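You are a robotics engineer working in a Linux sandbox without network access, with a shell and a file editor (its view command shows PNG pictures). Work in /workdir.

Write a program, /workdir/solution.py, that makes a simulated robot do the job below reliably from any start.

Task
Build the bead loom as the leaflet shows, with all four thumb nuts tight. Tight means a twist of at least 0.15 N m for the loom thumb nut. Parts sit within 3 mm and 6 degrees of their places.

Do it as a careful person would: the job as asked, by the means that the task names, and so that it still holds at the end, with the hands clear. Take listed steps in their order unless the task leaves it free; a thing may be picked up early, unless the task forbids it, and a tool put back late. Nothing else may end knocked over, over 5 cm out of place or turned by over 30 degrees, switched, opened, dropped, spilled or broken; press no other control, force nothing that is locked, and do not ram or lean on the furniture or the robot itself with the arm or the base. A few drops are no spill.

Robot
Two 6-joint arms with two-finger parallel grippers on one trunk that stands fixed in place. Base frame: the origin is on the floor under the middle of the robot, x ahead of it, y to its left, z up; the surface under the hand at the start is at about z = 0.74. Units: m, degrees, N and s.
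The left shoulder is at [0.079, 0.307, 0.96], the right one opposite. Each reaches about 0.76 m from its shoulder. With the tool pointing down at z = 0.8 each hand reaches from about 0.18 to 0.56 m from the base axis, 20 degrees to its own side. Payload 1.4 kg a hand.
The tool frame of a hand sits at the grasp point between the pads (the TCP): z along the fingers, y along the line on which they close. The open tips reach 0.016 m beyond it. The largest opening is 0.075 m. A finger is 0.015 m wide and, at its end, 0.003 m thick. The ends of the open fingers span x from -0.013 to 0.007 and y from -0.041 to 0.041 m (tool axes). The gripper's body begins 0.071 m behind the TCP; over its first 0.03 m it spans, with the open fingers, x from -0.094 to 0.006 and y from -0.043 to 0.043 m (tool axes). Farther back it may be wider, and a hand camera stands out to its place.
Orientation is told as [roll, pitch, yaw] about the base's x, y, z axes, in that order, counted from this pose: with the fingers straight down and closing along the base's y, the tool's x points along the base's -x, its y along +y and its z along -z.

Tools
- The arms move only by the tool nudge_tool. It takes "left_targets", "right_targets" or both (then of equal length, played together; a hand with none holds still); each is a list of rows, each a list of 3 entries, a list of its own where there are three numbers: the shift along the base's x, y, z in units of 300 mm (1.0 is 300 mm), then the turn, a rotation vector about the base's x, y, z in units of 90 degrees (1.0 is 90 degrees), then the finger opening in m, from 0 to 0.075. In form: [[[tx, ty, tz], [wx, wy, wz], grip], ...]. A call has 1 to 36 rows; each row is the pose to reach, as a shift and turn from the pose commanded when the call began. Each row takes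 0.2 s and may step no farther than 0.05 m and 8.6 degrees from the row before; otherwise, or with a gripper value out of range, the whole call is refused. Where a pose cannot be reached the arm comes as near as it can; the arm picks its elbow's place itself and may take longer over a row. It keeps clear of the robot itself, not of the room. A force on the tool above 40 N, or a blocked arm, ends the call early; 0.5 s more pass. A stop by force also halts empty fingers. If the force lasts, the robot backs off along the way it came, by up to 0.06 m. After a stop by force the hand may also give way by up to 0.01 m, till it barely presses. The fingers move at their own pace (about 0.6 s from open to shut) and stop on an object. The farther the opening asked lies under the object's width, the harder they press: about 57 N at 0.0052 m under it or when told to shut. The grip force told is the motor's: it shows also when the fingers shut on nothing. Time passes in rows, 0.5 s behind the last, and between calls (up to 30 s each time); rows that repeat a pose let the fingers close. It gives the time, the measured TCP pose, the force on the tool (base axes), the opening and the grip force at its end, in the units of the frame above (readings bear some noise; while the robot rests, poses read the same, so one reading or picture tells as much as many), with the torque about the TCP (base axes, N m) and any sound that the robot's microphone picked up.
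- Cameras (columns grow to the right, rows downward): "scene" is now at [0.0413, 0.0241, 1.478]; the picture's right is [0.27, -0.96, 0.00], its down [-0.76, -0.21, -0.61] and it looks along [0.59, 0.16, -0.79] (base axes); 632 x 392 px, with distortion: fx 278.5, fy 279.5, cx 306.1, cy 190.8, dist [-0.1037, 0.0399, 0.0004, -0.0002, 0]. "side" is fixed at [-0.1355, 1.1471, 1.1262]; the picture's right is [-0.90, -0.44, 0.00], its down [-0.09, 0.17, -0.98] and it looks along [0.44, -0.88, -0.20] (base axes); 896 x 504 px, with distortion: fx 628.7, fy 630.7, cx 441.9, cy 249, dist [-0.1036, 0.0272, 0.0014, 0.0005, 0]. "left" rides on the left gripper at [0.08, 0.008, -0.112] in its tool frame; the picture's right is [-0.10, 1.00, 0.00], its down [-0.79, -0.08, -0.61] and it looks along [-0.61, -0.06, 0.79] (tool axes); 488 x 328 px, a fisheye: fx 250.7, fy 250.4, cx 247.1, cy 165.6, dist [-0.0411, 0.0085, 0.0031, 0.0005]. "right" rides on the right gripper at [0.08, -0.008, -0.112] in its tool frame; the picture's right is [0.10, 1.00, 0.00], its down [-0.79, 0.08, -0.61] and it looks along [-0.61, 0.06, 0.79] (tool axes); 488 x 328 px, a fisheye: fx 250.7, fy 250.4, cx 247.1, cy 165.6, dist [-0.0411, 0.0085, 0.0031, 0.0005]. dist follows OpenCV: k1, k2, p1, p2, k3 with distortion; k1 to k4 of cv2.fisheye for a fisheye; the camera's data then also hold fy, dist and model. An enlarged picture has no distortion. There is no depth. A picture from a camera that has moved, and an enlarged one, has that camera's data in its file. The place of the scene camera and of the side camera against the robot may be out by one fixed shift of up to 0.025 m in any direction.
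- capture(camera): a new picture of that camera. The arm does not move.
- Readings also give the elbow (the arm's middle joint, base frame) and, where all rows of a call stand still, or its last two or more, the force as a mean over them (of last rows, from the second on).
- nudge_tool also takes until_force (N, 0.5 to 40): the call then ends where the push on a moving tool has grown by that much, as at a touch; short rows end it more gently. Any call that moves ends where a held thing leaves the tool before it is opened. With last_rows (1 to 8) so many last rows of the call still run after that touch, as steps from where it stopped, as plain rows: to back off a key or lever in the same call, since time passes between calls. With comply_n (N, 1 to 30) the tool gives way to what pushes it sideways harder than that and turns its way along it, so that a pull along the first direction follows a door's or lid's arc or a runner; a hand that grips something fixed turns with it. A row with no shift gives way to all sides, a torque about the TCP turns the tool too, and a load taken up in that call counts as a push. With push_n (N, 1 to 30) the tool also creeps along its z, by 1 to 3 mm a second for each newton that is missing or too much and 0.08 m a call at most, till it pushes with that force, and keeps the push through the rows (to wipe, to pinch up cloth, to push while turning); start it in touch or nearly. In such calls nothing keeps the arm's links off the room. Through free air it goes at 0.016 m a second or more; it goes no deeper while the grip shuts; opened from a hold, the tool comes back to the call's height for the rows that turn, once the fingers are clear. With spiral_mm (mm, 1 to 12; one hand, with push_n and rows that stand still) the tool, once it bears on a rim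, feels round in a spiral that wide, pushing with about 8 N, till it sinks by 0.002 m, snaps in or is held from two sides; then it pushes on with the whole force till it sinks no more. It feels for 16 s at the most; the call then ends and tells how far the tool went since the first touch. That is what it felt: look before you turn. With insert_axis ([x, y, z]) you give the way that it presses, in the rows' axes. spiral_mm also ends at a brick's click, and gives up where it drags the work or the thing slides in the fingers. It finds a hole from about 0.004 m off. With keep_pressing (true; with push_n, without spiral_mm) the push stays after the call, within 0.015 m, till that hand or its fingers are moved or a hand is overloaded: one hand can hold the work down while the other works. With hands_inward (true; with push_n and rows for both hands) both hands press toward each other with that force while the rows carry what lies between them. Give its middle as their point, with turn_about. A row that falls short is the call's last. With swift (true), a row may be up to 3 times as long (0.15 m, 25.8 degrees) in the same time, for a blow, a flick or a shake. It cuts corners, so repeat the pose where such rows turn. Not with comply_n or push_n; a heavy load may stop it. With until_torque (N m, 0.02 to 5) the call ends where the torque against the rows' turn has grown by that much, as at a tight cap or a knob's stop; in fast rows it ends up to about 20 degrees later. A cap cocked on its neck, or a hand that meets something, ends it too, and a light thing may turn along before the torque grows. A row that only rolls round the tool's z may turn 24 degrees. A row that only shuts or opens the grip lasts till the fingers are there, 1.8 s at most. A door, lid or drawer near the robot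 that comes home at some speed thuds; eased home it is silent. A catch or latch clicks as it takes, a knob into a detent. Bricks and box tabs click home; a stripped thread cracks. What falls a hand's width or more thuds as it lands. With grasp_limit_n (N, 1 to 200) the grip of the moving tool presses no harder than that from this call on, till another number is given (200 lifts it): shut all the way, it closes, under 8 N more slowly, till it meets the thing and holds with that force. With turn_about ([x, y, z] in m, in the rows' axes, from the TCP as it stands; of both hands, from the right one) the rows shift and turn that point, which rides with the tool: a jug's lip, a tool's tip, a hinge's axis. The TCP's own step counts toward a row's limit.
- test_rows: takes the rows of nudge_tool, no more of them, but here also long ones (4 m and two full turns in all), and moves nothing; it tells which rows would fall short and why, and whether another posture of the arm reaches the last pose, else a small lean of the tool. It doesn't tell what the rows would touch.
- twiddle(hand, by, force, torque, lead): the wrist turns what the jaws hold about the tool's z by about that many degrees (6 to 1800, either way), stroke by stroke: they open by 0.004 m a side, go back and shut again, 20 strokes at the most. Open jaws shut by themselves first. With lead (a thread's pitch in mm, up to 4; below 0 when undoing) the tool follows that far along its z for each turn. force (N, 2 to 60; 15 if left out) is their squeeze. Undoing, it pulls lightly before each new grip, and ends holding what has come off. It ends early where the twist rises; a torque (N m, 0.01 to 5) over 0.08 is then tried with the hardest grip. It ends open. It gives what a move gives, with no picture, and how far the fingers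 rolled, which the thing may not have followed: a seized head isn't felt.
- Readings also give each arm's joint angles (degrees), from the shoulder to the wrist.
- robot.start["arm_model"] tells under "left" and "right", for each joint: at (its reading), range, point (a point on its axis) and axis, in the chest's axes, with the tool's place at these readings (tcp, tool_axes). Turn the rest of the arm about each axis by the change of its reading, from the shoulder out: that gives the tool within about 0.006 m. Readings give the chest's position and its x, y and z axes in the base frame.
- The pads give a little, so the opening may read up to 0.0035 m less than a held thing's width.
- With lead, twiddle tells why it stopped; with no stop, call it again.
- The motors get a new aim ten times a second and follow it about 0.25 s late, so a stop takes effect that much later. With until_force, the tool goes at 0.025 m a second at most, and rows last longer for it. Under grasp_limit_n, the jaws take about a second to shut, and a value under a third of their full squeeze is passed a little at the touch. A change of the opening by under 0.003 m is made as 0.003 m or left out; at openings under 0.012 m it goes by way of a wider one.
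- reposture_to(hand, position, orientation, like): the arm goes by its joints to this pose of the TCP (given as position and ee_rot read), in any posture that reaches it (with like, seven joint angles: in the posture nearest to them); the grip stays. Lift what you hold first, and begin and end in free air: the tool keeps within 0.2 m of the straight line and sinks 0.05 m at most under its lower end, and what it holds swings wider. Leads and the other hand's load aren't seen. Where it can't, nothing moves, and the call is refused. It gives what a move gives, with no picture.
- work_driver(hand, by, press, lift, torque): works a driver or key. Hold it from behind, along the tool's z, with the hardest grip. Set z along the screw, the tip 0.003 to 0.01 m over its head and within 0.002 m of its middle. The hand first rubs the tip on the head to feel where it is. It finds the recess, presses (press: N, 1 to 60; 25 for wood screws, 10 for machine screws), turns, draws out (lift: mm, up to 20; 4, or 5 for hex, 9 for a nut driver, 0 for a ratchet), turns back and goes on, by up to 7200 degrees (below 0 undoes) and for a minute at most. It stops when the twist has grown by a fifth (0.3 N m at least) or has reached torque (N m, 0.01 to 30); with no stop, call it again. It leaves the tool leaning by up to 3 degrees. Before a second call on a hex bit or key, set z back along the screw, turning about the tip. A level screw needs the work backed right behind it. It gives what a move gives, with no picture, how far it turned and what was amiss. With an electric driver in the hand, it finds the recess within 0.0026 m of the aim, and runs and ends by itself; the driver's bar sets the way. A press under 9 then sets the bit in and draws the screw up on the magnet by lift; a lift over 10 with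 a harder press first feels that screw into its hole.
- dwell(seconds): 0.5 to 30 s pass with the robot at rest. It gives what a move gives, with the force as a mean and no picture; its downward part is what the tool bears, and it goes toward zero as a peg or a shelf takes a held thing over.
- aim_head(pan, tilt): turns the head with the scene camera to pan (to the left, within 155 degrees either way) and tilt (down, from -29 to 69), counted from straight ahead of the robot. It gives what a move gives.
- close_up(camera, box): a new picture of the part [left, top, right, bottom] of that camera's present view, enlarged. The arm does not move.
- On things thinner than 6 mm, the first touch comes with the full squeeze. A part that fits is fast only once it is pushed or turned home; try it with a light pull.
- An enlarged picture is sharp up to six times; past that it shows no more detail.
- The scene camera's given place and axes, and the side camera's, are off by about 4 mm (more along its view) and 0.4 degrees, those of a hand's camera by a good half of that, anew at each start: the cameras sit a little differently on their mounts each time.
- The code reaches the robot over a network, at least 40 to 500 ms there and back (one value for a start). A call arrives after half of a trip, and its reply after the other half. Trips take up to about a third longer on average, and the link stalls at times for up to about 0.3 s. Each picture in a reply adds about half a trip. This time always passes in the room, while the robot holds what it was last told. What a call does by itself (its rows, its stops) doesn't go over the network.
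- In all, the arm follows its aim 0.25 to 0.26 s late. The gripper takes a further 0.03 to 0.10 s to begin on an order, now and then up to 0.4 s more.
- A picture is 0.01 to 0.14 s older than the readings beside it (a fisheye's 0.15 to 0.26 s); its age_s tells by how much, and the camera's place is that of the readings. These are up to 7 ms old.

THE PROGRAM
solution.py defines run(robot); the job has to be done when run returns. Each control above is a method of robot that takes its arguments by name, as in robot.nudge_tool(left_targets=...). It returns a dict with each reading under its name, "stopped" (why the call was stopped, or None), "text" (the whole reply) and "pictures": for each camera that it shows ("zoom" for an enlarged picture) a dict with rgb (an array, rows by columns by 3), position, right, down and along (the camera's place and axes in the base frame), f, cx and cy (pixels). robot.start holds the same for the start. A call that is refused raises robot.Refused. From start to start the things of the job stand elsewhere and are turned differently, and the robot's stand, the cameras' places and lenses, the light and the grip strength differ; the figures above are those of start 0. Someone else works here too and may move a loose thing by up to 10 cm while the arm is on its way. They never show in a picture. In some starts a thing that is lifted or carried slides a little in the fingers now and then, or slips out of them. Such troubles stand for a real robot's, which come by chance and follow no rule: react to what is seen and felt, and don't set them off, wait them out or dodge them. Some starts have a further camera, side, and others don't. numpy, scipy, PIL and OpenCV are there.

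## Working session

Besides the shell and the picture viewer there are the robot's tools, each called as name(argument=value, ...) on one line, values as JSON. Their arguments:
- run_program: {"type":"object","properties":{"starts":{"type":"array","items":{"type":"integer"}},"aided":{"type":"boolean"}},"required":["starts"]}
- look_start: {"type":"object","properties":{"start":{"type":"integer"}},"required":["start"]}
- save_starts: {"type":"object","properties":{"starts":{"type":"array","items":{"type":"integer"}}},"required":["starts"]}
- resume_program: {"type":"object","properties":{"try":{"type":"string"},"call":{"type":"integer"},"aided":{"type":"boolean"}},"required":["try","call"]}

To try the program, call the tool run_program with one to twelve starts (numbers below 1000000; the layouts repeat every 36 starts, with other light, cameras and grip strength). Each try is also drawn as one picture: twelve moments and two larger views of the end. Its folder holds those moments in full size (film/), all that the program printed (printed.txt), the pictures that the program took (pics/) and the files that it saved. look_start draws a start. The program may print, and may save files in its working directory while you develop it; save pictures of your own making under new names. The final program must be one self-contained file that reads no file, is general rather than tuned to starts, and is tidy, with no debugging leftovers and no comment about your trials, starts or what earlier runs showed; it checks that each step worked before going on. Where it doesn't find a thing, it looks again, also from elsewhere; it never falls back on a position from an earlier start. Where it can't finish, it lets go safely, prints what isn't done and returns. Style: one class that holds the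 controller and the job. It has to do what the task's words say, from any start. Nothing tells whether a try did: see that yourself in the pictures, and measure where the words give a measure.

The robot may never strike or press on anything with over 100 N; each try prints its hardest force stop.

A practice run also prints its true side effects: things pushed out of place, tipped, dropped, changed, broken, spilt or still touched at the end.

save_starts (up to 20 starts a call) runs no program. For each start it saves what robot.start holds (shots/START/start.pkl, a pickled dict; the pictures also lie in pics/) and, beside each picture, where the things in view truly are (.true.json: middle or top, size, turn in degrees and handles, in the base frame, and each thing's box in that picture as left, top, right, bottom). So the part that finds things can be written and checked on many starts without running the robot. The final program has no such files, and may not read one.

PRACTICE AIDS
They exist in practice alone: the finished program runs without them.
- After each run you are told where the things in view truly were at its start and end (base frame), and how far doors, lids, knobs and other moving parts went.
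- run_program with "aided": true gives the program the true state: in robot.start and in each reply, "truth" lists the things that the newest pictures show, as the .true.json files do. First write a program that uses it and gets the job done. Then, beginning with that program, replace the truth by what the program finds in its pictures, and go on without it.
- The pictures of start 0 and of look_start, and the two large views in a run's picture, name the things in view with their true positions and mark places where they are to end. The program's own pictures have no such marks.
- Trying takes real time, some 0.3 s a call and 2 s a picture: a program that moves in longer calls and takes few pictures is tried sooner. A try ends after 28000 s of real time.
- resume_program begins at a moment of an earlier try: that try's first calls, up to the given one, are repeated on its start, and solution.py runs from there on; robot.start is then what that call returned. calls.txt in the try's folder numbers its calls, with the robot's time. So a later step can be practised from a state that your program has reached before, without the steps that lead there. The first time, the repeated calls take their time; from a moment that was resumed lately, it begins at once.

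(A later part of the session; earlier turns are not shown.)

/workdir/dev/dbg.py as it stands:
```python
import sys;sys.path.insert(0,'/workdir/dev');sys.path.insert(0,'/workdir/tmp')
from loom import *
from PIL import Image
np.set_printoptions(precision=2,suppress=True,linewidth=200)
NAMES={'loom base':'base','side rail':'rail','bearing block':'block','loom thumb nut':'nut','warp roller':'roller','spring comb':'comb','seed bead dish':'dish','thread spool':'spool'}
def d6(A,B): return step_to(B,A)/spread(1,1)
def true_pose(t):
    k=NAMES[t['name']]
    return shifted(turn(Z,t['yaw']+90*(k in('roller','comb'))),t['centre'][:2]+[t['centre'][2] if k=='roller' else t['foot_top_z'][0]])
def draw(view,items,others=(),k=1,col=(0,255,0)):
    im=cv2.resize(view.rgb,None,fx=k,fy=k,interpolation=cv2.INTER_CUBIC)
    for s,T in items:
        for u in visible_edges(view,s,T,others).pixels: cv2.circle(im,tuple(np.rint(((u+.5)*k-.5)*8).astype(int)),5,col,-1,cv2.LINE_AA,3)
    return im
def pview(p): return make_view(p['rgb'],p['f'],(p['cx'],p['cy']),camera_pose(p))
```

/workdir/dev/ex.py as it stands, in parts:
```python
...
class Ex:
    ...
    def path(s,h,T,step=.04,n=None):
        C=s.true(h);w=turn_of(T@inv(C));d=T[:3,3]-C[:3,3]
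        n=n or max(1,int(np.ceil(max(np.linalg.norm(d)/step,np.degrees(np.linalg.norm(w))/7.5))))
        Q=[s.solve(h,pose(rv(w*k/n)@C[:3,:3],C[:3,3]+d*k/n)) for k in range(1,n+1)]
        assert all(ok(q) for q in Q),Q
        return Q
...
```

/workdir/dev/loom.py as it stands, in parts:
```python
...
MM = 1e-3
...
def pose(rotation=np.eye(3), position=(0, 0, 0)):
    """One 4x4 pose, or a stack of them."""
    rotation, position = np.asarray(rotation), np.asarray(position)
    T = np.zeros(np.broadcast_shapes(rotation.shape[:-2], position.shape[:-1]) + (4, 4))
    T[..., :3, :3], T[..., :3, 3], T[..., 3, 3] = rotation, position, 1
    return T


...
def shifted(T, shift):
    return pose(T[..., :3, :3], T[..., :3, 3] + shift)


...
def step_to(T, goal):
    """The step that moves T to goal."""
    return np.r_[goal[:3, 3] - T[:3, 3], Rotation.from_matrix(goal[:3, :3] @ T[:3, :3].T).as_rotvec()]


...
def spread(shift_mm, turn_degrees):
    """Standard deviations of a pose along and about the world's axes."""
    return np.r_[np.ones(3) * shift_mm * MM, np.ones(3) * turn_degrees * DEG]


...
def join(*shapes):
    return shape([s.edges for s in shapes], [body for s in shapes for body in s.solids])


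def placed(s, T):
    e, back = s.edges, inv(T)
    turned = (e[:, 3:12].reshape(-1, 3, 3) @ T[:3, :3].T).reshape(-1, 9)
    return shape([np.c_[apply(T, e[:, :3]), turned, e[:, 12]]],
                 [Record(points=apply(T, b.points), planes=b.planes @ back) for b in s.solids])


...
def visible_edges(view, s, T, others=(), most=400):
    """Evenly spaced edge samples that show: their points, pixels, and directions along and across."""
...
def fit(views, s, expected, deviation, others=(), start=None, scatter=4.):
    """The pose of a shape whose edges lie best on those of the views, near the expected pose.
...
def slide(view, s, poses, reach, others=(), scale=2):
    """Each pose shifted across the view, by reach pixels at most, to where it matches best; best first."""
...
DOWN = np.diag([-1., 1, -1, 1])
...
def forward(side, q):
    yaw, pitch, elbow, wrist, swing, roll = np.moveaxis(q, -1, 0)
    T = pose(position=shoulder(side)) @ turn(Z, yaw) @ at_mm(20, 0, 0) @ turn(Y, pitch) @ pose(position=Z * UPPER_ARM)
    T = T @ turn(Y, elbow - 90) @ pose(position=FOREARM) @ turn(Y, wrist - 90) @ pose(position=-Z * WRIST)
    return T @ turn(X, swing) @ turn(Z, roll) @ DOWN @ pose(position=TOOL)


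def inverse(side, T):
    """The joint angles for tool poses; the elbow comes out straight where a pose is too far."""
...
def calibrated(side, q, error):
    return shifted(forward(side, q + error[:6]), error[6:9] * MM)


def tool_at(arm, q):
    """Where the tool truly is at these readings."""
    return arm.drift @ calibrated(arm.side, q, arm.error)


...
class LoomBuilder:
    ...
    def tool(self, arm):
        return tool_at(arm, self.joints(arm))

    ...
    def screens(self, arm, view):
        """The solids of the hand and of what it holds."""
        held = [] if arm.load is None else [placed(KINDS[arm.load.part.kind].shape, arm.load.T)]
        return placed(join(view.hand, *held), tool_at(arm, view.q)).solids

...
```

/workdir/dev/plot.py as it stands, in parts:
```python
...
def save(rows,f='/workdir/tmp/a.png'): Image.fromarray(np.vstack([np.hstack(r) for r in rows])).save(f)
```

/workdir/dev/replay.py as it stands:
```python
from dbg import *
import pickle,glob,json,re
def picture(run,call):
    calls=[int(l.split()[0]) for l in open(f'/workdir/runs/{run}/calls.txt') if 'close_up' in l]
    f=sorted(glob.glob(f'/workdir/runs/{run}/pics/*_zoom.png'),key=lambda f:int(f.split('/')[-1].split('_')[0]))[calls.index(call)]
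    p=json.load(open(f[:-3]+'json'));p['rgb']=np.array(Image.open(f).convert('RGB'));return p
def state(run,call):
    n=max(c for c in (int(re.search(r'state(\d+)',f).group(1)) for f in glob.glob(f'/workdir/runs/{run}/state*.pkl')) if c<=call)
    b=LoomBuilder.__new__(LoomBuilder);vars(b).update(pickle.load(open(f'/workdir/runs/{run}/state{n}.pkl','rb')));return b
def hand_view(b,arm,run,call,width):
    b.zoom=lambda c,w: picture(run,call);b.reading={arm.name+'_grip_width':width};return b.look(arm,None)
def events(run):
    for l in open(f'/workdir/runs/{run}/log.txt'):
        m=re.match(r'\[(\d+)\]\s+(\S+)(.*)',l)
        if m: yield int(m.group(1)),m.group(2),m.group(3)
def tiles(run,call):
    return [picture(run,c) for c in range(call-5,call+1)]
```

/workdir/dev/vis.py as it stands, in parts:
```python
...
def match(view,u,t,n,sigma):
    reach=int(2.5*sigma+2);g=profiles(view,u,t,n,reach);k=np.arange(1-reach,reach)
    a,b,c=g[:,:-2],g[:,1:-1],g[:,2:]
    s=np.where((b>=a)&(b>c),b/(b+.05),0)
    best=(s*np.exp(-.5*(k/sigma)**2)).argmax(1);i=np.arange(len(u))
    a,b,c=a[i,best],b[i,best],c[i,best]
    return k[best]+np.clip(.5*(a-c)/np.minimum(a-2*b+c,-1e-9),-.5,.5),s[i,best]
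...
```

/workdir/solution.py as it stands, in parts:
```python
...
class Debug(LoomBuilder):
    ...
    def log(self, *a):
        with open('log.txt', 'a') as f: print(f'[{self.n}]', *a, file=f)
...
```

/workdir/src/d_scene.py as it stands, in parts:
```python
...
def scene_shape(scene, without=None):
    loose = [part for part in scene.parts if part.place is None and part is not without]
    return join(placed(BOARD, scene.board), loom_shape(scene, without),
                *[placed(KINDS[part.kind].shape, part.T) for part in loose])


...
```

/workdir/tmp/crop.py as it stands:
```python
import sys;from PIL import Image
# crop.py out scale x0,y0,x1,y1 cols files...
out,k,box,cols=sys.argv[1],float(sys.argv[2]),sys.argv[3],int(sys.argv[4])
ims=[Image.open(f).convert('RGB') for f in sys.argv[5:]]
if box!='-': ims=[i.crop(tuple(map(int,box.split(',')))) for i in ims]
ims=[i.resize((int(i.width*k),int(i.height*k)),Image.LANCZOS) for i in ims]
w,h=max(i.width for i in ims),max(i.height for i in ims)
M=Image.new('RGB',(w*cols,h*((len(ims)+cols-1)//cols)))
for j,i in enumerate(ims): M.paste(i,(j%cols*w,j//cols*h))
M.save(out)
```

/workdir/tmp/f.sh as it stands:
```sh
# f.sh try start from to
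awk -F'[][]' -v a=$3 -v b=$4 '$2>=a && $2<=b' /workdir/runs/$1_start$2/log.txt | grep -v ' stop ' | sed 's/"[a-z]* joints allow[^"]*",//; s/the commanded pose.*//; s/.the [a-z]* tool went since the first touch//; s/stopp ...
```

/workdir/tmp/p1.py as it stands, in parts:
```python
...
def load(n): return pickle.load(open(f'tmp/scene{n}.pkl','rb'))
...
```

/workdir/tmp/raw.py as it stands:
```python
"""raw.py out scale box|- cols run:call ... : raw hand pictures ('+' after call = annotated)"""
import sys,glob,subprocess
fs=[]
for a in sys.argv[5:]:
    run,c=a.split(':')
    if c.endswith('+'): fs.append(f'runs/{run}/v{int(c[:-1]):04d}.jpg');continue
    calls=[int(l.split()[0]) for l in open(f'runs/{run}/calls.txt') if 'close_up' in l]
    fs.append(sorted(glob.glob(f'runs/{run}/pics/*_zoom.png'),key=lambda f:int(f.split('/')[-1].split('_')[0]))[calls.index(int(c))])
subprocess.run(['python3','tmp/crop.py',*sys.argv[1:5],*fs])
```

View /workdir/tmp/a.png

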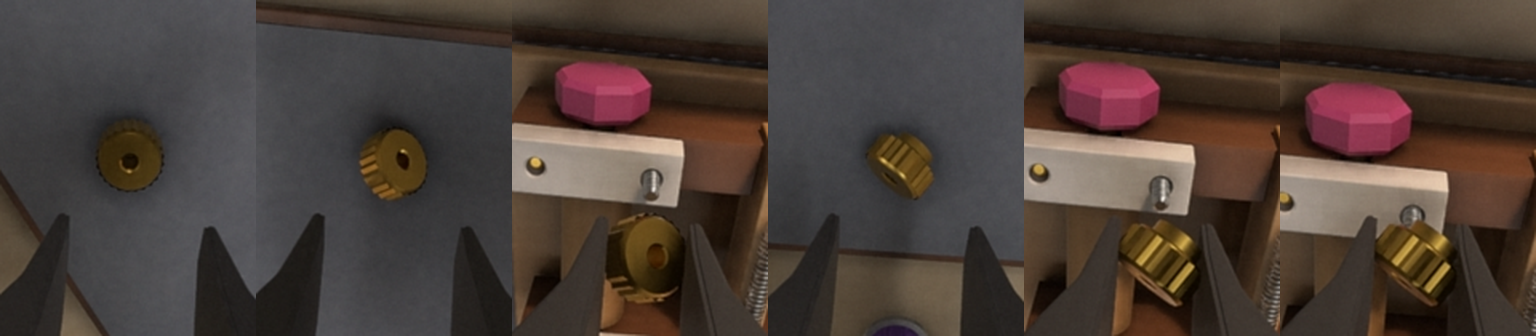

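```bash
cd /workdir; cat > tmp/m6.py <<'EOF'
import sys,glob,re,numpy as np,collections
st=collections.defaultdict(list)
for d in sorted(glob.glob('runs/02[04]_start*')+glob.glob('runs/019_start*')):
    k=None;prev=None
    for l in open(d+'/log.txt'):
        m=re.match(r'\[(\d+)\]\s+(\S+)(.*)',l)
        if not m: continue
        c,w,rest=m.groups()
        if w=='CARRY': k=rest.split()[0];held=False
        if w in('TIGHTEN','BASE'): k=None
        if w=='shut': held=True
        if k and (w=='near' or w=='held' and held): st[w,k].append((float(rest.split()[0][1:]),d[5:8]+'/'+d.split('start')[1]+':'+c))
for key in sorted(st):
    a=sorted(st[key]);s=np.array([x[0] for x in a]);print(key,len(a),np.percentile(s,[5,25,50]).round(2),' '.join(f'{x[0]}@{x[1]}' for x in a if x[0]<.4 and x[0]>.2)[:420])
EOF
python3 tmp/m6.py; bash tmp/f.sh 024 9 360 392 | cut -c1-190; bash tmp/f.sh 024 9 399 412 | cut -c1-190; sed -n 403,412p runs/024_start9/calls.txt | cut -c1-150
```

```text
('held', 'block') 300 [0.39 0.46 0.53] 0.27@024/5:428 0.29@020/5:409 0.31@024/5:347 0.31@024/9:374 0.32@024/8:549 0.33@020/5:387 0.34@020/5:396 0.34@024/5:345 0.37@019/5:366 0.37@020/5:377 0.37@024/5:531 0.38@020/8:423 0.39@020/5:364 0.39@020/5:374 0.39@024/13:389 0.39@024/19:319
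('held', 'comb') 144 [0.42 0.45 0.47] 
('held', 'dish') 41 [0.51 0.53 0.53] 
('held', 'nut') 300 [0.32 0.41 0.45] 0.26@024/3:801 0.27@024/3:803 0.27@024/3:811 0.27@024/5:1156 0.28@024/5:1104 0.29@024/3:705 0.29@024/5:1102 0.29@024/5:1138 0.3@020/4:736 0.3@020/5:905 0.3@024/3:744 0.3@024/3:772 0.3@024/5:1121 0.31@024/3:707 0.31@024/3:749 0.32@024/3:726 0.32@024/3:763 0.32@024/5:1027 0.32@024/5:1045 0.33@024/5:1010 0.33@024/5:971 0.34@024/5:1228 0.34@024/5:919 0.34@024/5:936 0.34@024/5:954 0.35@024/5:1008 0.35@024/5:1061 0.35@024/
('held', 'rail') 130 [0.37 0.44 0.51] 0.36@019/0:95 0.36@020/4:84 0.37@020/1:103 0.37@024/13:117 0.37@024/19:99 0.37@024/4:103 0.37@024/4:80 0.38@020/7:156 0.39@020/0:117 0.39@020/4:111 0.39@020/8:154 0.39@024/16:105 0.39@024/3:188 0.39@024/3:227 0.39@024/5:128 0.39@024/8:155
('held', 'roller') 125 [0.34 0.38 0.44] 0.29@024/16:199 0.32@020/4:172 0.33@020/5:223 0.33@024/9:203 0.34@019/2:154 0.34@020/5:221 0.34@024/13:198 0.34@024/5:247 0.35@019/5:253 0.35@024/19:181 0.35@024/4:162 0.35@024/8:240 0.36@019/3:167 0.36@020/1:198 0.36@020/5:232 0.36@020/6:243 0.36@020/8:211 0.36@020/8:240 0.36@024/13:170 0.36@024/19:156 0.36@024/4:169 0.36@024/8:215 0.37@019/2:185 0.37@019/3:214 0.37@020/0:203 0.37@020/3:163 0.37@024/3:258 0.37@024/4
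('held', 'spool') 47 [0.43 0.48 0.5 ] 0.32@024/5:1406
('near', 'block') 100 [0.35 0.51 0.54] 0.25@019/5:348 0.34@024/8:495 0.35@020/8:556 0.35@024/9:420 0.36@020/8:400
('near', 'comb') 43 [0.43 0.5  0.52] 0.37@024/19:193
('near', 'dish') 19 [0.55 0.57 0.58] 
('near', 'nut') 91 [0.36 0.5  0.53] 0.35@024/3:795 0.38@024/5:1094 0.39@024/3:822
('near', 'rail') 41 [0.54 0.57 0.57] 
('near', 'roller') 47 [0.26 0.46 0.49] 
('near', 'spool') 28 [0.47 0.52 0.6 ] 
[363] SURVEY t 556 16 base [440.2 -0.9 749.8] [0.3 -0. -90. ] gone [] new []
[363] CARRY block [604.6 432.6 745.2] -> [440. 260. 750.] left cost 5.9 tilt 29 grasp [-8.3 0. 20.3] q [21. 62. 61. 33. -23. -11.] [-7. 23. 130. -4. -3. -6.]
[365] world s0.55 n183 [-1.2 3.3 1.6 0.3 1.1 -0.3]
[365] near s0.54 n90 [0.3 0.5 -0.5 1.6 0.7 -0.5]
[369] settle 4 [1.7 0.1 2.9 0.1 -0.5 0. ]
[370] feel -1.0 [-0.6 0.2 -1.1 -0.1 0.1 -0.1] [-0.5, 1.3, 0.6]
[370] settle 0 [-0.6 0.2 -1.1 -0.1 0.1 -0.1]
[371] shut [0.0169]
[374] held s0.31 n74 [-0. 0.1 0.6 0.1 0.4 0.1]
[374] world s0.53 n232 [-1.7 -0.2 -3.7 0.2 0.6 -0. ]
[377] feel 9.8 [-2. 1.2 9.5 -0.2 0.2 0.2] [-0.1, 0.1, 0.7]
[377] SETBACK RuntimeError('the block met something on its way down')
[380] feel 3.6 [0.7 0.9 3.6 -0. -0.2 0.3] [0.3, 0.5, 2.7]
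[389] SURVEY t 600 16 base [440.2 -0.9 749.8] [0.4 0.1 -89.9] gone [('block', None)] new ['block[608.9 430.1 746.4]m0.79']
[389] CARRY block [608.9 430.1 746.4] -> [440. 282.5 753.8] left cost 8.1 tilt 22 grasp [0. -16.1 18.2] q [2. 73. 42. 59. 22. -93.] [19. 49. 101. 39. -37. 67.]
[391] world s0.33 n191 [2.7 -1.1 -0.9 0.7 -0.7 -0.5]
[391] near s0.43 n99 [0. -0. 0.7 -0.3 0.1 -0. ]
[391] SETBACK RuntimeError('the block does not lie as it was seen')

[399] SURVEY t 620 16 base [440.1 -0.9 749.9] [0.2 0. -90. ] gone [('block', None)] new ['block[608.8 430. 746.4]m0.79']
[399] CARRY block [608.8 430. 746.4] -> [440. 282.5 753.8] left cost 8.2 tilt 22 grasp [0. -16.1 18.2] q [2. 73. 41. 59. 22. -93.] [19. 49. 101. 39. -37. 67.]
[401] world s0.32 n206 [1.4 -1.2 -1.8 0.8 -0.6 -0.4]
[401] near s0.40 n101 [-0.1 0. 0.6 -0. 0.4 -0. ]
[401] SETBACK RuntimeError('the block does not lie as it was seen')

403 637.1 s nudge_tool
404 638.6 s nudge_tool
405 640.1 s nudge_tool
406 641.7 s nudge_tool
407 643.3 s nudge_tool
408 644.9 s nudge_tool
409 646.7 s nudge_tool
410 648.5 s nudge_tool
411 650.1 s nudge_tool
412 655.1 s nudge_tool
```

```bash
cd /workdir; r=024_start9; awk '$1>=400 && $1<=413' runs/$r/motion.txt | cut -c1-150; python3 tmp/raw.py tmp/a.png .8 - 4 $r:365 $r:374+ $r:391+ $r:420+; ls runs/$r/film
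```

```text
400 1 0 0 23 1.50854 -0.330476 -0.639226 0.260725 0.315548 -1.440017 0.5967 0.4079 0.8261 4.8 22.3 -87.9 -5.3 -0.3 -0.3
402 1 1 0 5 -0.01658 -0.061959 0.163392 -0.003921 0.006523 0.005063 0.6156 0.3936 0.8165 9.3 22.0 -85.8 -0.8 0.9 -2.6
403 1 1 0 5 -0.018941 -0.049749 0.162787 -0.000278 0.004113 0.000365 0.6109 0.3921 0.8142 8.3 21.9 -86.2 0.4 0.2 0.3
404 1 1 0 5 -0.013652 -0.050119 0.163314 -0.001056 0.004159 0.000259 0.6152 0.3817 0.8209 9.7 21.4 -85.7 2.5 -0.3 -1.6
405 1 1 0 5 -0.020275 -0.04867 0.163037 -0.00022 0.004133 0.000366 0.615 0.3746 0.8173 9.9 21.4 -85.6 0.1 -0.2 -1.2
406 1 1 0 5 -0.017946 -0.04903 0.163644 -0.000279 0.00414 0.000347 0.6197 0.3645 0.8285 11.9 20.9 -85.0 2.7 -0.5 1.9
407 1 1 0 5 -0.022627 -0.048022 0.163853 0.000432 0.004083 0.00048 0.6188 0.3528 0.8389 12.4 20.5 -84.9 0.2 0.1 -0.5
408 1 1 0 5 -0.028012 -0.046941 0.162791 0.000512 0.004078 0.000483 0.6212 0.3405 0.8407 13.7 20.1 -84.5 1.5 0.1 -0.8
409 1 1 0 5 -0.028997 -0.04683 0.16322 0.000559 0.004069 0.000505 0.6261 0.3254 0.8677 17.1 19.3 -83.5 5.6 -0.3 1.7
410 1 1 0 5 -0.039648 -0.045917 0.161206 0.000517 0.004065 0.000576 0.6245 0.3106 0.8654 17.2 19.0 -83.5 0.9 -0.9 -1.4
411 1 1 0 5 -0.041441 -0.045197 0.160878 0.000627 0.004047 0.000561 0.6277 0.2948 0.8783 19.6 18.2 -82.8 3.3 -1.0 0.0
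412 1 0 0 22 -1.521606 0.712832 0.402977 -0.340852 -0.227248 1.415848 0.1683 0.5135 1.0064 1.3 -6.3 45.0 0.9 -0.2 0.8
00_0s.png
01_37s.png
02_62s.png
03_98s.png
04_131s.png
05_171s.png
06_218s.png
07_279s.png
08_348s.png
09_443s.png
10_548s.png
11_676s.png
```

View /workdir/tmp/a.png

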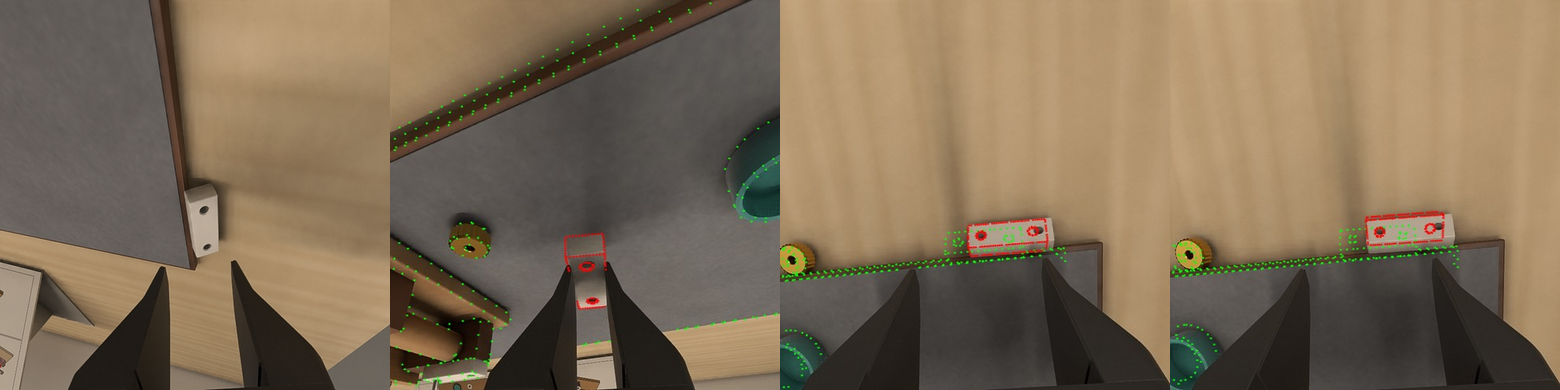

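```bash
cd /workdir; export OMP_NUM_THREADS=1 OPENBLAS_NUM_THREADS=1; r=024_start9; grep -E '^\[37[5-9]\]' runs/$r/log.txt | cut -c1-150; awk '$1>=372 && $1<=380' runs/$r/motion.txt | cut -c1-150; grep error runs/$r/log.txt; cat > tmp/q7.py <<'EOF'
import sys;sys.path.insert(0,'dev')
from replay import *
np.set_printoptions(precision=1,suppress=True)
run='024_start9';b=state(run,391);arm=b.arms[0];arm.drift=np.eye(4);print(arm.error,b.scene.board[:3,3]*1e3)
v=hand_view(b,arm,run,391,.068);tool=tool_at(arm,v.q);pivot=pose(position=tool[:3,3]);s=placed(scene_shape(b.scene),inv(pivot));sc=b.screens(arm,v)
trials=[shifted(pivot,v.T[:3,2]*d*MM) for d in range(-24,25,4)]
for m,T in slide(v,s,trials,60,sc)[:4]:
    f=fit([v],s,pivot,spread(15,3),sc,T);print(round(m,2),round(f.score,2),round(f.gain),step_to(pivot,f.T)/spread(1,1))
for c in (42,363,389,399): print(c,state(run,c).scene.board[:3,3]*1e3,state(run,c).scene.board[:2,0]*100)
EOF
python3 tmp/q7.py; python3 tmp/crop.py tmp/a.png 1 100,150,800,700 2 runs/$r/s0363.jpg runs/$r/s0389.jpg
```

```text
[376]   stop {'until_force': 6} stopped in row 3 (left hand): the force on the tool changed 
[377]   stop {'until_force': 6} stopped in row 3 (left hand): the force on the tool changed 
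[377]   feel 9.8 [-2.   1.2  9.5 -0.2  0.2  0.2] [-0.1, 0.1, 0.7]
[377] SETBACK RuntimeError('the block met something on its way down')
372 1 0 1 2 0.008375 0.027615 0.098607 0.002494 -0.011117 -0.001501 0.5865 0.4485 0.7896 -16.1 -26.0 7.5 -0.5 0.0 -0.3
373 1 0 1 13 -0.537571 -0.667627 0.018173 0.162255 -0.049535 -0.152881 0.4324 0.2508 0.8087 1.1 -31.2 -14.8 0.5 0.2 0.1
375 1 0 1 2 -0.01395 -0.001235 -0.062426 -4.3e-05 0.005407 0.002002 0.4246 0.2508 0.7867 0.7 -30.2 -14.3 0.7 0.2 0.0
376 1 1 1 4 0.00478 -0.000468 -0.04216 0.001101 -0.002492 -0.001945 0.4247 0.2507 0.7845 0.6 -30.3 -14.3 0.8 0.2 1.3
377 1 1 1 4 0.009674 -0.00263 -0.038266 -6.3e-05 0.000146 -4e-06 0.425 0.2516 0.7842 0.6 -30.4 -14.1 -0.1 0.1 0.7
378 1 0 1 3 0.004241 -0.001062 0.111638 -0.000568 -0.004397 -2e-06 0.4238 0.2517 0.8126 0.6 -30.3 -14.2 0.6 -0.6 -1.2
379 1 0 1 13 0.542278 0.654747 -0.095247 -0.165591 0.046754 0.154298 0.5894 0.4484 0.7913 -16.3 -27.5 8.3 -3.0 -0.9 1.0
380 1 0 1 5 0.004312 -0.028593 -0.0615 -0.000934 0.000292 -0.000649 0.5911 0.4426 0.7771 -16.5 -27.8 8.5 0.3 0.5 2.7
[23] error left [-0.1  0.4  0.7  4.6 -0.3 -0.7 26.6  9.3  0.3]
[36] error right [-0.5 -1.3  1.5 -2.5  0.5 -0.2 -0.6  7.9 -0.2]
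[-0.5  0.6  0.7  4.6 -0.1 -0.3 28.1 12.   2.4] [515.9  35.9 750. ]
0.32 0.52 32 [19.7  4.  18.5 -0.3 -1.9  0.2]
0.32 0.52 32 [19.8  4.  18.4 -0.3 -1.8  0.2]
0.31 0.52 32 [19.6  4.1 18.4 -0.4 -1.9  0.2]
0.29 0.52 32 [19.6  4.  18.5 -0.3 -1.9  0.2]
42 [515.9  35.9 750. ] [  -0.3 -100. ]
363 [515.9  35.9 750. ] [  -0.3 -100. ]
389 [515.9  35.9 750. ] [  -0.3 -100. ]
399 [515.9  35.9 750. ] [  -0.3 -100. ]
```

View /workdir/tmp/a.png

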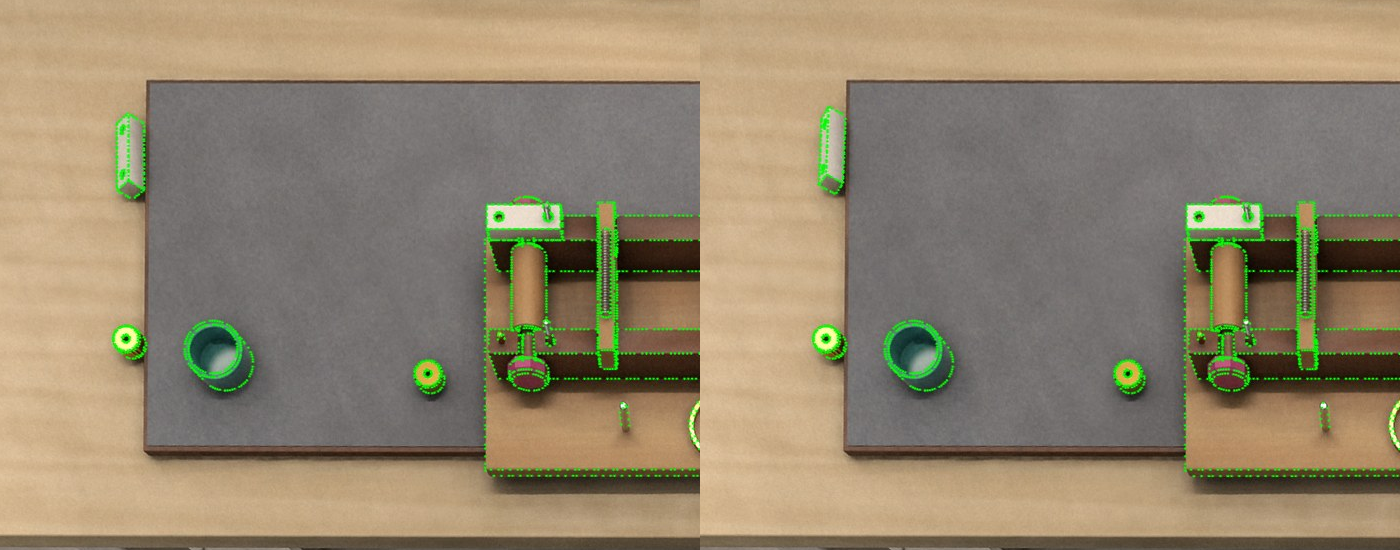

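```bash
cd /workdir; export OMP_NUM_THREADS=1 OPENBLAS_NUM_THREADS=1; cat >> tmp/q7.py <<'EOF'
print('q',v.q,forward(1,v.q)[:3,3]*1e3,'tool',tool[:3,3]*1e3)
p=picture(run,391);print({k:p[k] for k in p if k not in('rgb',)})
M=np.loadtxt(f'runs/{run}/motion.txt')
for r in M[(M[:,0]>=390)&(M[:,0]<=405)]:
    T=pose(Rotation.from_euler('xyz',r[14:17],degrees=True).as_matrix(),r[11:14])@DOWN;print(int(r[0]),r[11:14]*1e3,inverse(1,T),r[17:20])
print(np.array([s[0] for s in arm.sightings])[-12:].round())
EOF
python3 tmp/q7.py | tail -26; python3 - <<'EOF'
import pickle,glob
d=pickle.load(open(glob.glob('/workdir/shots/*/start.pkl')[0],'rb'));print([j['range'] for j in d['arm_model']['left']['joints']] if 'joints' in d['arm_model']['left'] else d['arm_model']['left'])
EOF
```

```text
42 [515.9  35.9 750. ] [  -0.3 -100. ]
363 [515.9  35.9 750. ] [  -0.3 -100. ]
389 [515.9  35.9 750. ] [  -0.3 -100. ]
399 [515.9  35.9 750. ] [  -0.3 -100. ]
q [  1.   70.7  34.9  68.6  21.8 -91.9] [602.6 411.7 828.8] tool [610.9 418.1 821.5]
{'position': [0.598, 0.4433, 0.9631], 'right': [0.993, -0.1041, 0.0549], 'down': [-0.115, -0.9577, 0.2639], 'along': [0.0251, -0.2683, -0.963], 'f': 357.1, 'cx': 249.1, 'cy': 379.0, 'age_s': 0.231}
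390 [603.3 412.5 829.5] [  1.   70.1  35.8  67.7  21.8 -92. ] [-6.7 -0.3 -0.1]
392 [626.3 399.3 865.2] [ -0.4  69.2  30.5  67.5  22.  -90.6] [-31.    1.8  -6.9]
393 [ 148.   511.6 1025.6] [ 67.3  -4.1  97.3  82.   -6.  -24.1] [1.  0.2 1.4]
400 [596.7 407.9 826.1] [  0.4  70.5  35.9  69.1  22.4 -90.2] [-5.3 -0.3 -0.3]
402 [615.6 393.6 816.5] [ -1.1  74.2  30.9  66.9  22.5 -88.1] [-0.8  0.9 -2.6]
403 [610.9 392.1 814.2] [ -1.2  73.4  33.   66.7  22.4 -88. ] [0.4 0.2 0.3]
404 [615.2 381.7 820.9] [ -2.2  73.3  31.5  67.3  22.1 -86.8] [ 2.5 -0.3 -1.6]
405 [615.  374.6 817.3] [ -3.   73.3  32.4  66.6  22.2 -86. ] [ 0.1 -0.2 -1.2]
[[-26.  40.  85.  41.   4.  27.]
 [-26.  44.  84.  37.   4.  27.]
 [  1.   9. 132.  33.  -0.  76.]
 [-31.  58.  47.  69.   0.  32.]
 [-31.  58.  48.  67.  -0.  32.]
 [-31.  60.  52.  62.  -0.  32.]
 [ 15.  54.  61.  59.   0. -56.]
 [-29.  54.  50.  70.   0. -60.]
 [-29.  56.  50.  68.   0. -60.]
 [-29.  57.  54.  63.  -0. -60.]
 [ 23.  56.  61.  40. -24. -13.]
 [ -7.  19. 128.   2.  -3.  -7.]]
{'at': [31.65, 16.62, 0.0, 87.48, 75.83, 89.74, 31.49], 'range': [[-148.0, 173.0], [-88.0, 118.0], [0.0, 0.0], [2.0, 175.0], [-88.0, 88.0], [2.0, 178.0], [-118.0, 118.0]], 'point': [[0.06, 0.3, -0.0409], [0.077, 0.2895, 0.0], [0.077, 0.2895, 0.0], [0.1413, 0.2499, 0.253], [0.356, 0.1175, 0.2514], [0.3897, 0.0968, 0.1775], [0.3561, 0.1173, 0.1421]], 'axis': [[0.0, 0.0, -1.0], [0.5247, 0.8513, 0.0], [0.0, 0.0, 0.0], [0.5247, 0.8513, 0.0], [0.5247, 0.8513, 0.0], [0.8513, -0.5247, 0.0011], [0.0015, 0.0045, 1.0]], 'slides': [False, False, False, False, False, False, False], 'tcp': [0.3119, 0.1169, 0.0112], 'tool_axes': [[-1.0, 0.0028, 0.0015], [0.0028, 1.0, -0.0045], [-0.0015, -0.0045, -1.0]]}
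```

```bash
cd /workdir; export OMP_NUM_THREADS=1 OPENBLAS_NUM_THREADS=1; cat dev/dbg.py; cat >> tmp/q7.py <<'EOF'
def dr(T):
    im=cv2.resize(v.rgb,None,fx=1.6,fy=1.6,interpolation=cv2.INTER_CUBIC)
    for u in visible_edges(v,s,T,sc).pixels: cv2.circle(im,tuple(int(x) for x in np.rint((u+.5)*1.6-.5)),1,(0,255,0),-1)
    return im
Image.fromarray(np.hstack([dr(pivot),dr(f.T)])).save('tmp/a.png')
EOF
python3 tmp/q7.py >/dev/null
```

```text
import sys;sys.path.insert(0,'/workdir/dev');sys.path.insert(0,'/workdir/tmp')
from loom import *
from PIL import Image
np.set_printoptions(precision=2,suppress=True,linewidth=200)
NAMES={'loom base':'base','side rail':'rail','bearing block':'block','loom thumb nut':'nut','warp roller':'roller','spring comb':'comb','seed bead dish':'dish','thread spool':'spool'}
def d6(A,B): return step_to(B,A)/spread(1,1)
def true_pose(t):
    k=NAMES[t['name']]
    return shifted(turn(Z,t['yaw']+90*(k in('roller','comb'))),t['centre'][:2]+[t['centre'][2] if k=='roller' else t['foot_top_z'][0]])
def draw(view,items,others=(),k=1,col=(0,255,0)):
    im=cv2.resize(view.rgb,None,fx=k,fy=k,interpolation=cv2.INTER_CUBIC)
    for s,T in items:
        for u in visible_edges(view,s,T,others).pixels: cv2.circle(im,tuple(np.rint(((u+.5)*k-.5)*8).astype(int)),5,col,-1,cv2.LINE_AA,3)
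    return im
def pview(p): return make_view(p['rgb'],p['f'],(p['cx'],p['cy']),camera_pose(p))
```

View /workdir/tmp/a.png

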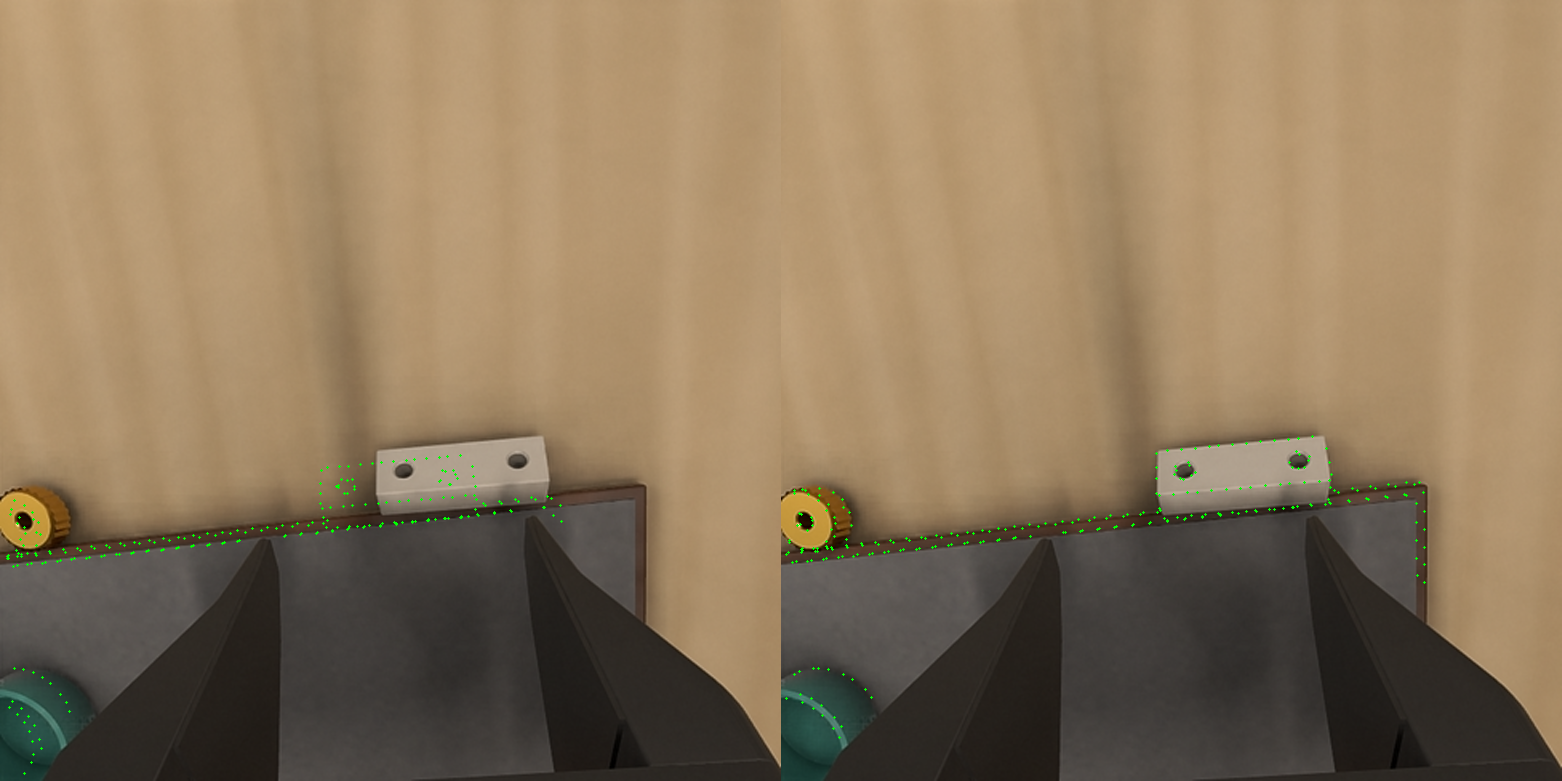

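```bash
cd /workdir; export OMP_NUM_THREADS=1 OPENBLAS_NUM_THREADS=1; cat > tmp/q8.py <<'EOF'
import sys;sys.path.insert(0,'dev')
from replay import *
np.set_printoptions(precision=0,suppress=True)
rows=[]
for d in sorted(glob.glob('runs/02[04]_start*')):
    b=state(d[5:],9999)
    for a in b.arms:
        for q,T,r in a.sightings:
            rows.append((q,step_to(calibrated(a.side,q,a.error),T)/spread(1,1),d[5:8]+'/'+d.split('start')[1]+a.name[0]))
rows.sort(key=lambda r:r[0][2])
for r in rows[:22]: print(r[2],r[0],r[1])
e=np.array([r[0][2] for r in rows]);n=np.array([norm(r[1][:3]) for r in rows])
for lo,hi in ((30,40),(40,45),(45,55),(55,80),(80,110),(110,170)):
    m=(e>=lo)&(e<hi);print(lo,hi,m.sum(),np.percentile(n[m],[50,90,100]).round(1).tolist())
EOF
python3 tmp/q8.py
```

```text
020/3r [ 40.  72.  14.  87.  -2. -21.] [-2. -2. -3.  0. -1.  0.]
024/3r [ 40.  71.  14.  86.  -2. -20.] [-4. -4. -5. -0. -0. -0.]
020/7l [-40.  67.  19.  88.   1.  16.] [-1.  1. -1.  0.  0. -0.]
020/6r [ 42.  67.  22.  88.  -4. -22.] [ 3.  2.  3.  0. -1. -0.]
024/5r [ 45.  67.  22.  87.  -3. -28.] [-0. -0. -0. -0. -0. -0.]
020/0l [-38.  66.  23.  86.  -2.  21.] [-0.  2. -3.  0. -0.  0.]
024/13r [ 41.  66.  24.  88.   0. -23.] [ 1. -0. -2. -0. -0.  0.]
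024/9r [ 42.  66.  24.  87.  -2. -21.] [ 5.  4.  8.  1. -1.  0.]
020/5r [ 45.  66.  25.  86.  -3. -28.] [-0. -0. -2. -0. -0. -0.]
024/16l [-41.  64.  25.  86.   3.  14.] [ 7. -5.  9. -2. -2. -0.]
020/1r [25. 65. 27. 88. 14. 85.] [-4. -0. -1.  0. -0. -1.]
020/1l [-39.  63.  29.  83.  -1.  19.] [-1.  1. -0.  0.  0.  0.]
024/16l [-30.  63.  30.  87.  16.  80.] [-1.  1.  0.  0.  0.  0.]
020/0l [-25.  62.  30.  85.  11.  85.] [-2. -0.  1.  0. -0.  0.]
024/3l [-24.  60.  31.  67.  10. -59.] [-2. -2. -1. -1.  0. -0.]
020/0l [-24.  66.  31.  85.  12.  98.] [-0.  0.  0.  0. -0.  0.]
020/6r [21. 62. 31. 89. 18. 93.] [-1.  0. -1. -0.  0. -0.]
020/1r [26. 66. 31. 84. 14. 89.] [-1. -0. -1.  0. -0. -0.]
024/16l [-28.  65.  33.  82. -14. -93.] [-1.  2.  0. -0. -0.  0.]
020/7r [24. 60. 34. 87. 13. 88.] [-1.  1.  0.  0.  0.  0.]
024/9l [  0.  71.  34.  70.  22. -90.] [-1.  1.  2. -1.  1.  0.]
020/0r [25. 59. 35. 82.  9. 77.] [-2.  1.  0. -0. -0. -0.]
30 40 30 [1.7, 2.5, 8.9]
40 45 38 [1.9, 3.3, 5.0]
45 55 236 [1.7, 3.5, 7.7]
55 80 711 [1.5, 3.1, 7.7]
80 110 456 [1.5, 3.1, 6.8]
110 170 136 [1.5, 2.9, 4.7]
```

```bash
cd /workdir; python3 -c "
from PIL import Image
im=Image.open('runs/024_start9/film.png');print(im.size);w,h=im.size;im.crop((0,int(h*.55),w,h)).save('tmp/a.png')"; tail -5 runs/024_start9/calls.txt; tail -3 runs/024_start9/motion.txt | cut -c1-150
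```

```text
(1280, 1000)
420 667.8 s close_up
421 671.5 s nudge_tool
422 673.1 s nudge_tool
423 674.7 s nudge_tool
424 676.4 s nudge_tool
422 1 1 0 5 -0.027785 -0.049225 0.162359 7.8e-05 0.004084 0.000575 0.6219 0.3818 0.8539 12.8 22.2 -85.6 1.4 0.4 -1.2
423 1 1 0 5 -0.027392 -0.049492 0.16173 0.000206 0.004064 0.000512 0.6225 0.3705 0.8633 13.4 22.1 -85.6 -9.2 1.0 -0.2
424 1 1 0 5 -0.034881 -0.048786 0.159577 0.000268 0.004055 0.000513 0.6315 0.3564 0.8773 17.9 21.2 -83.9 1.9 -0.2 1.2
```

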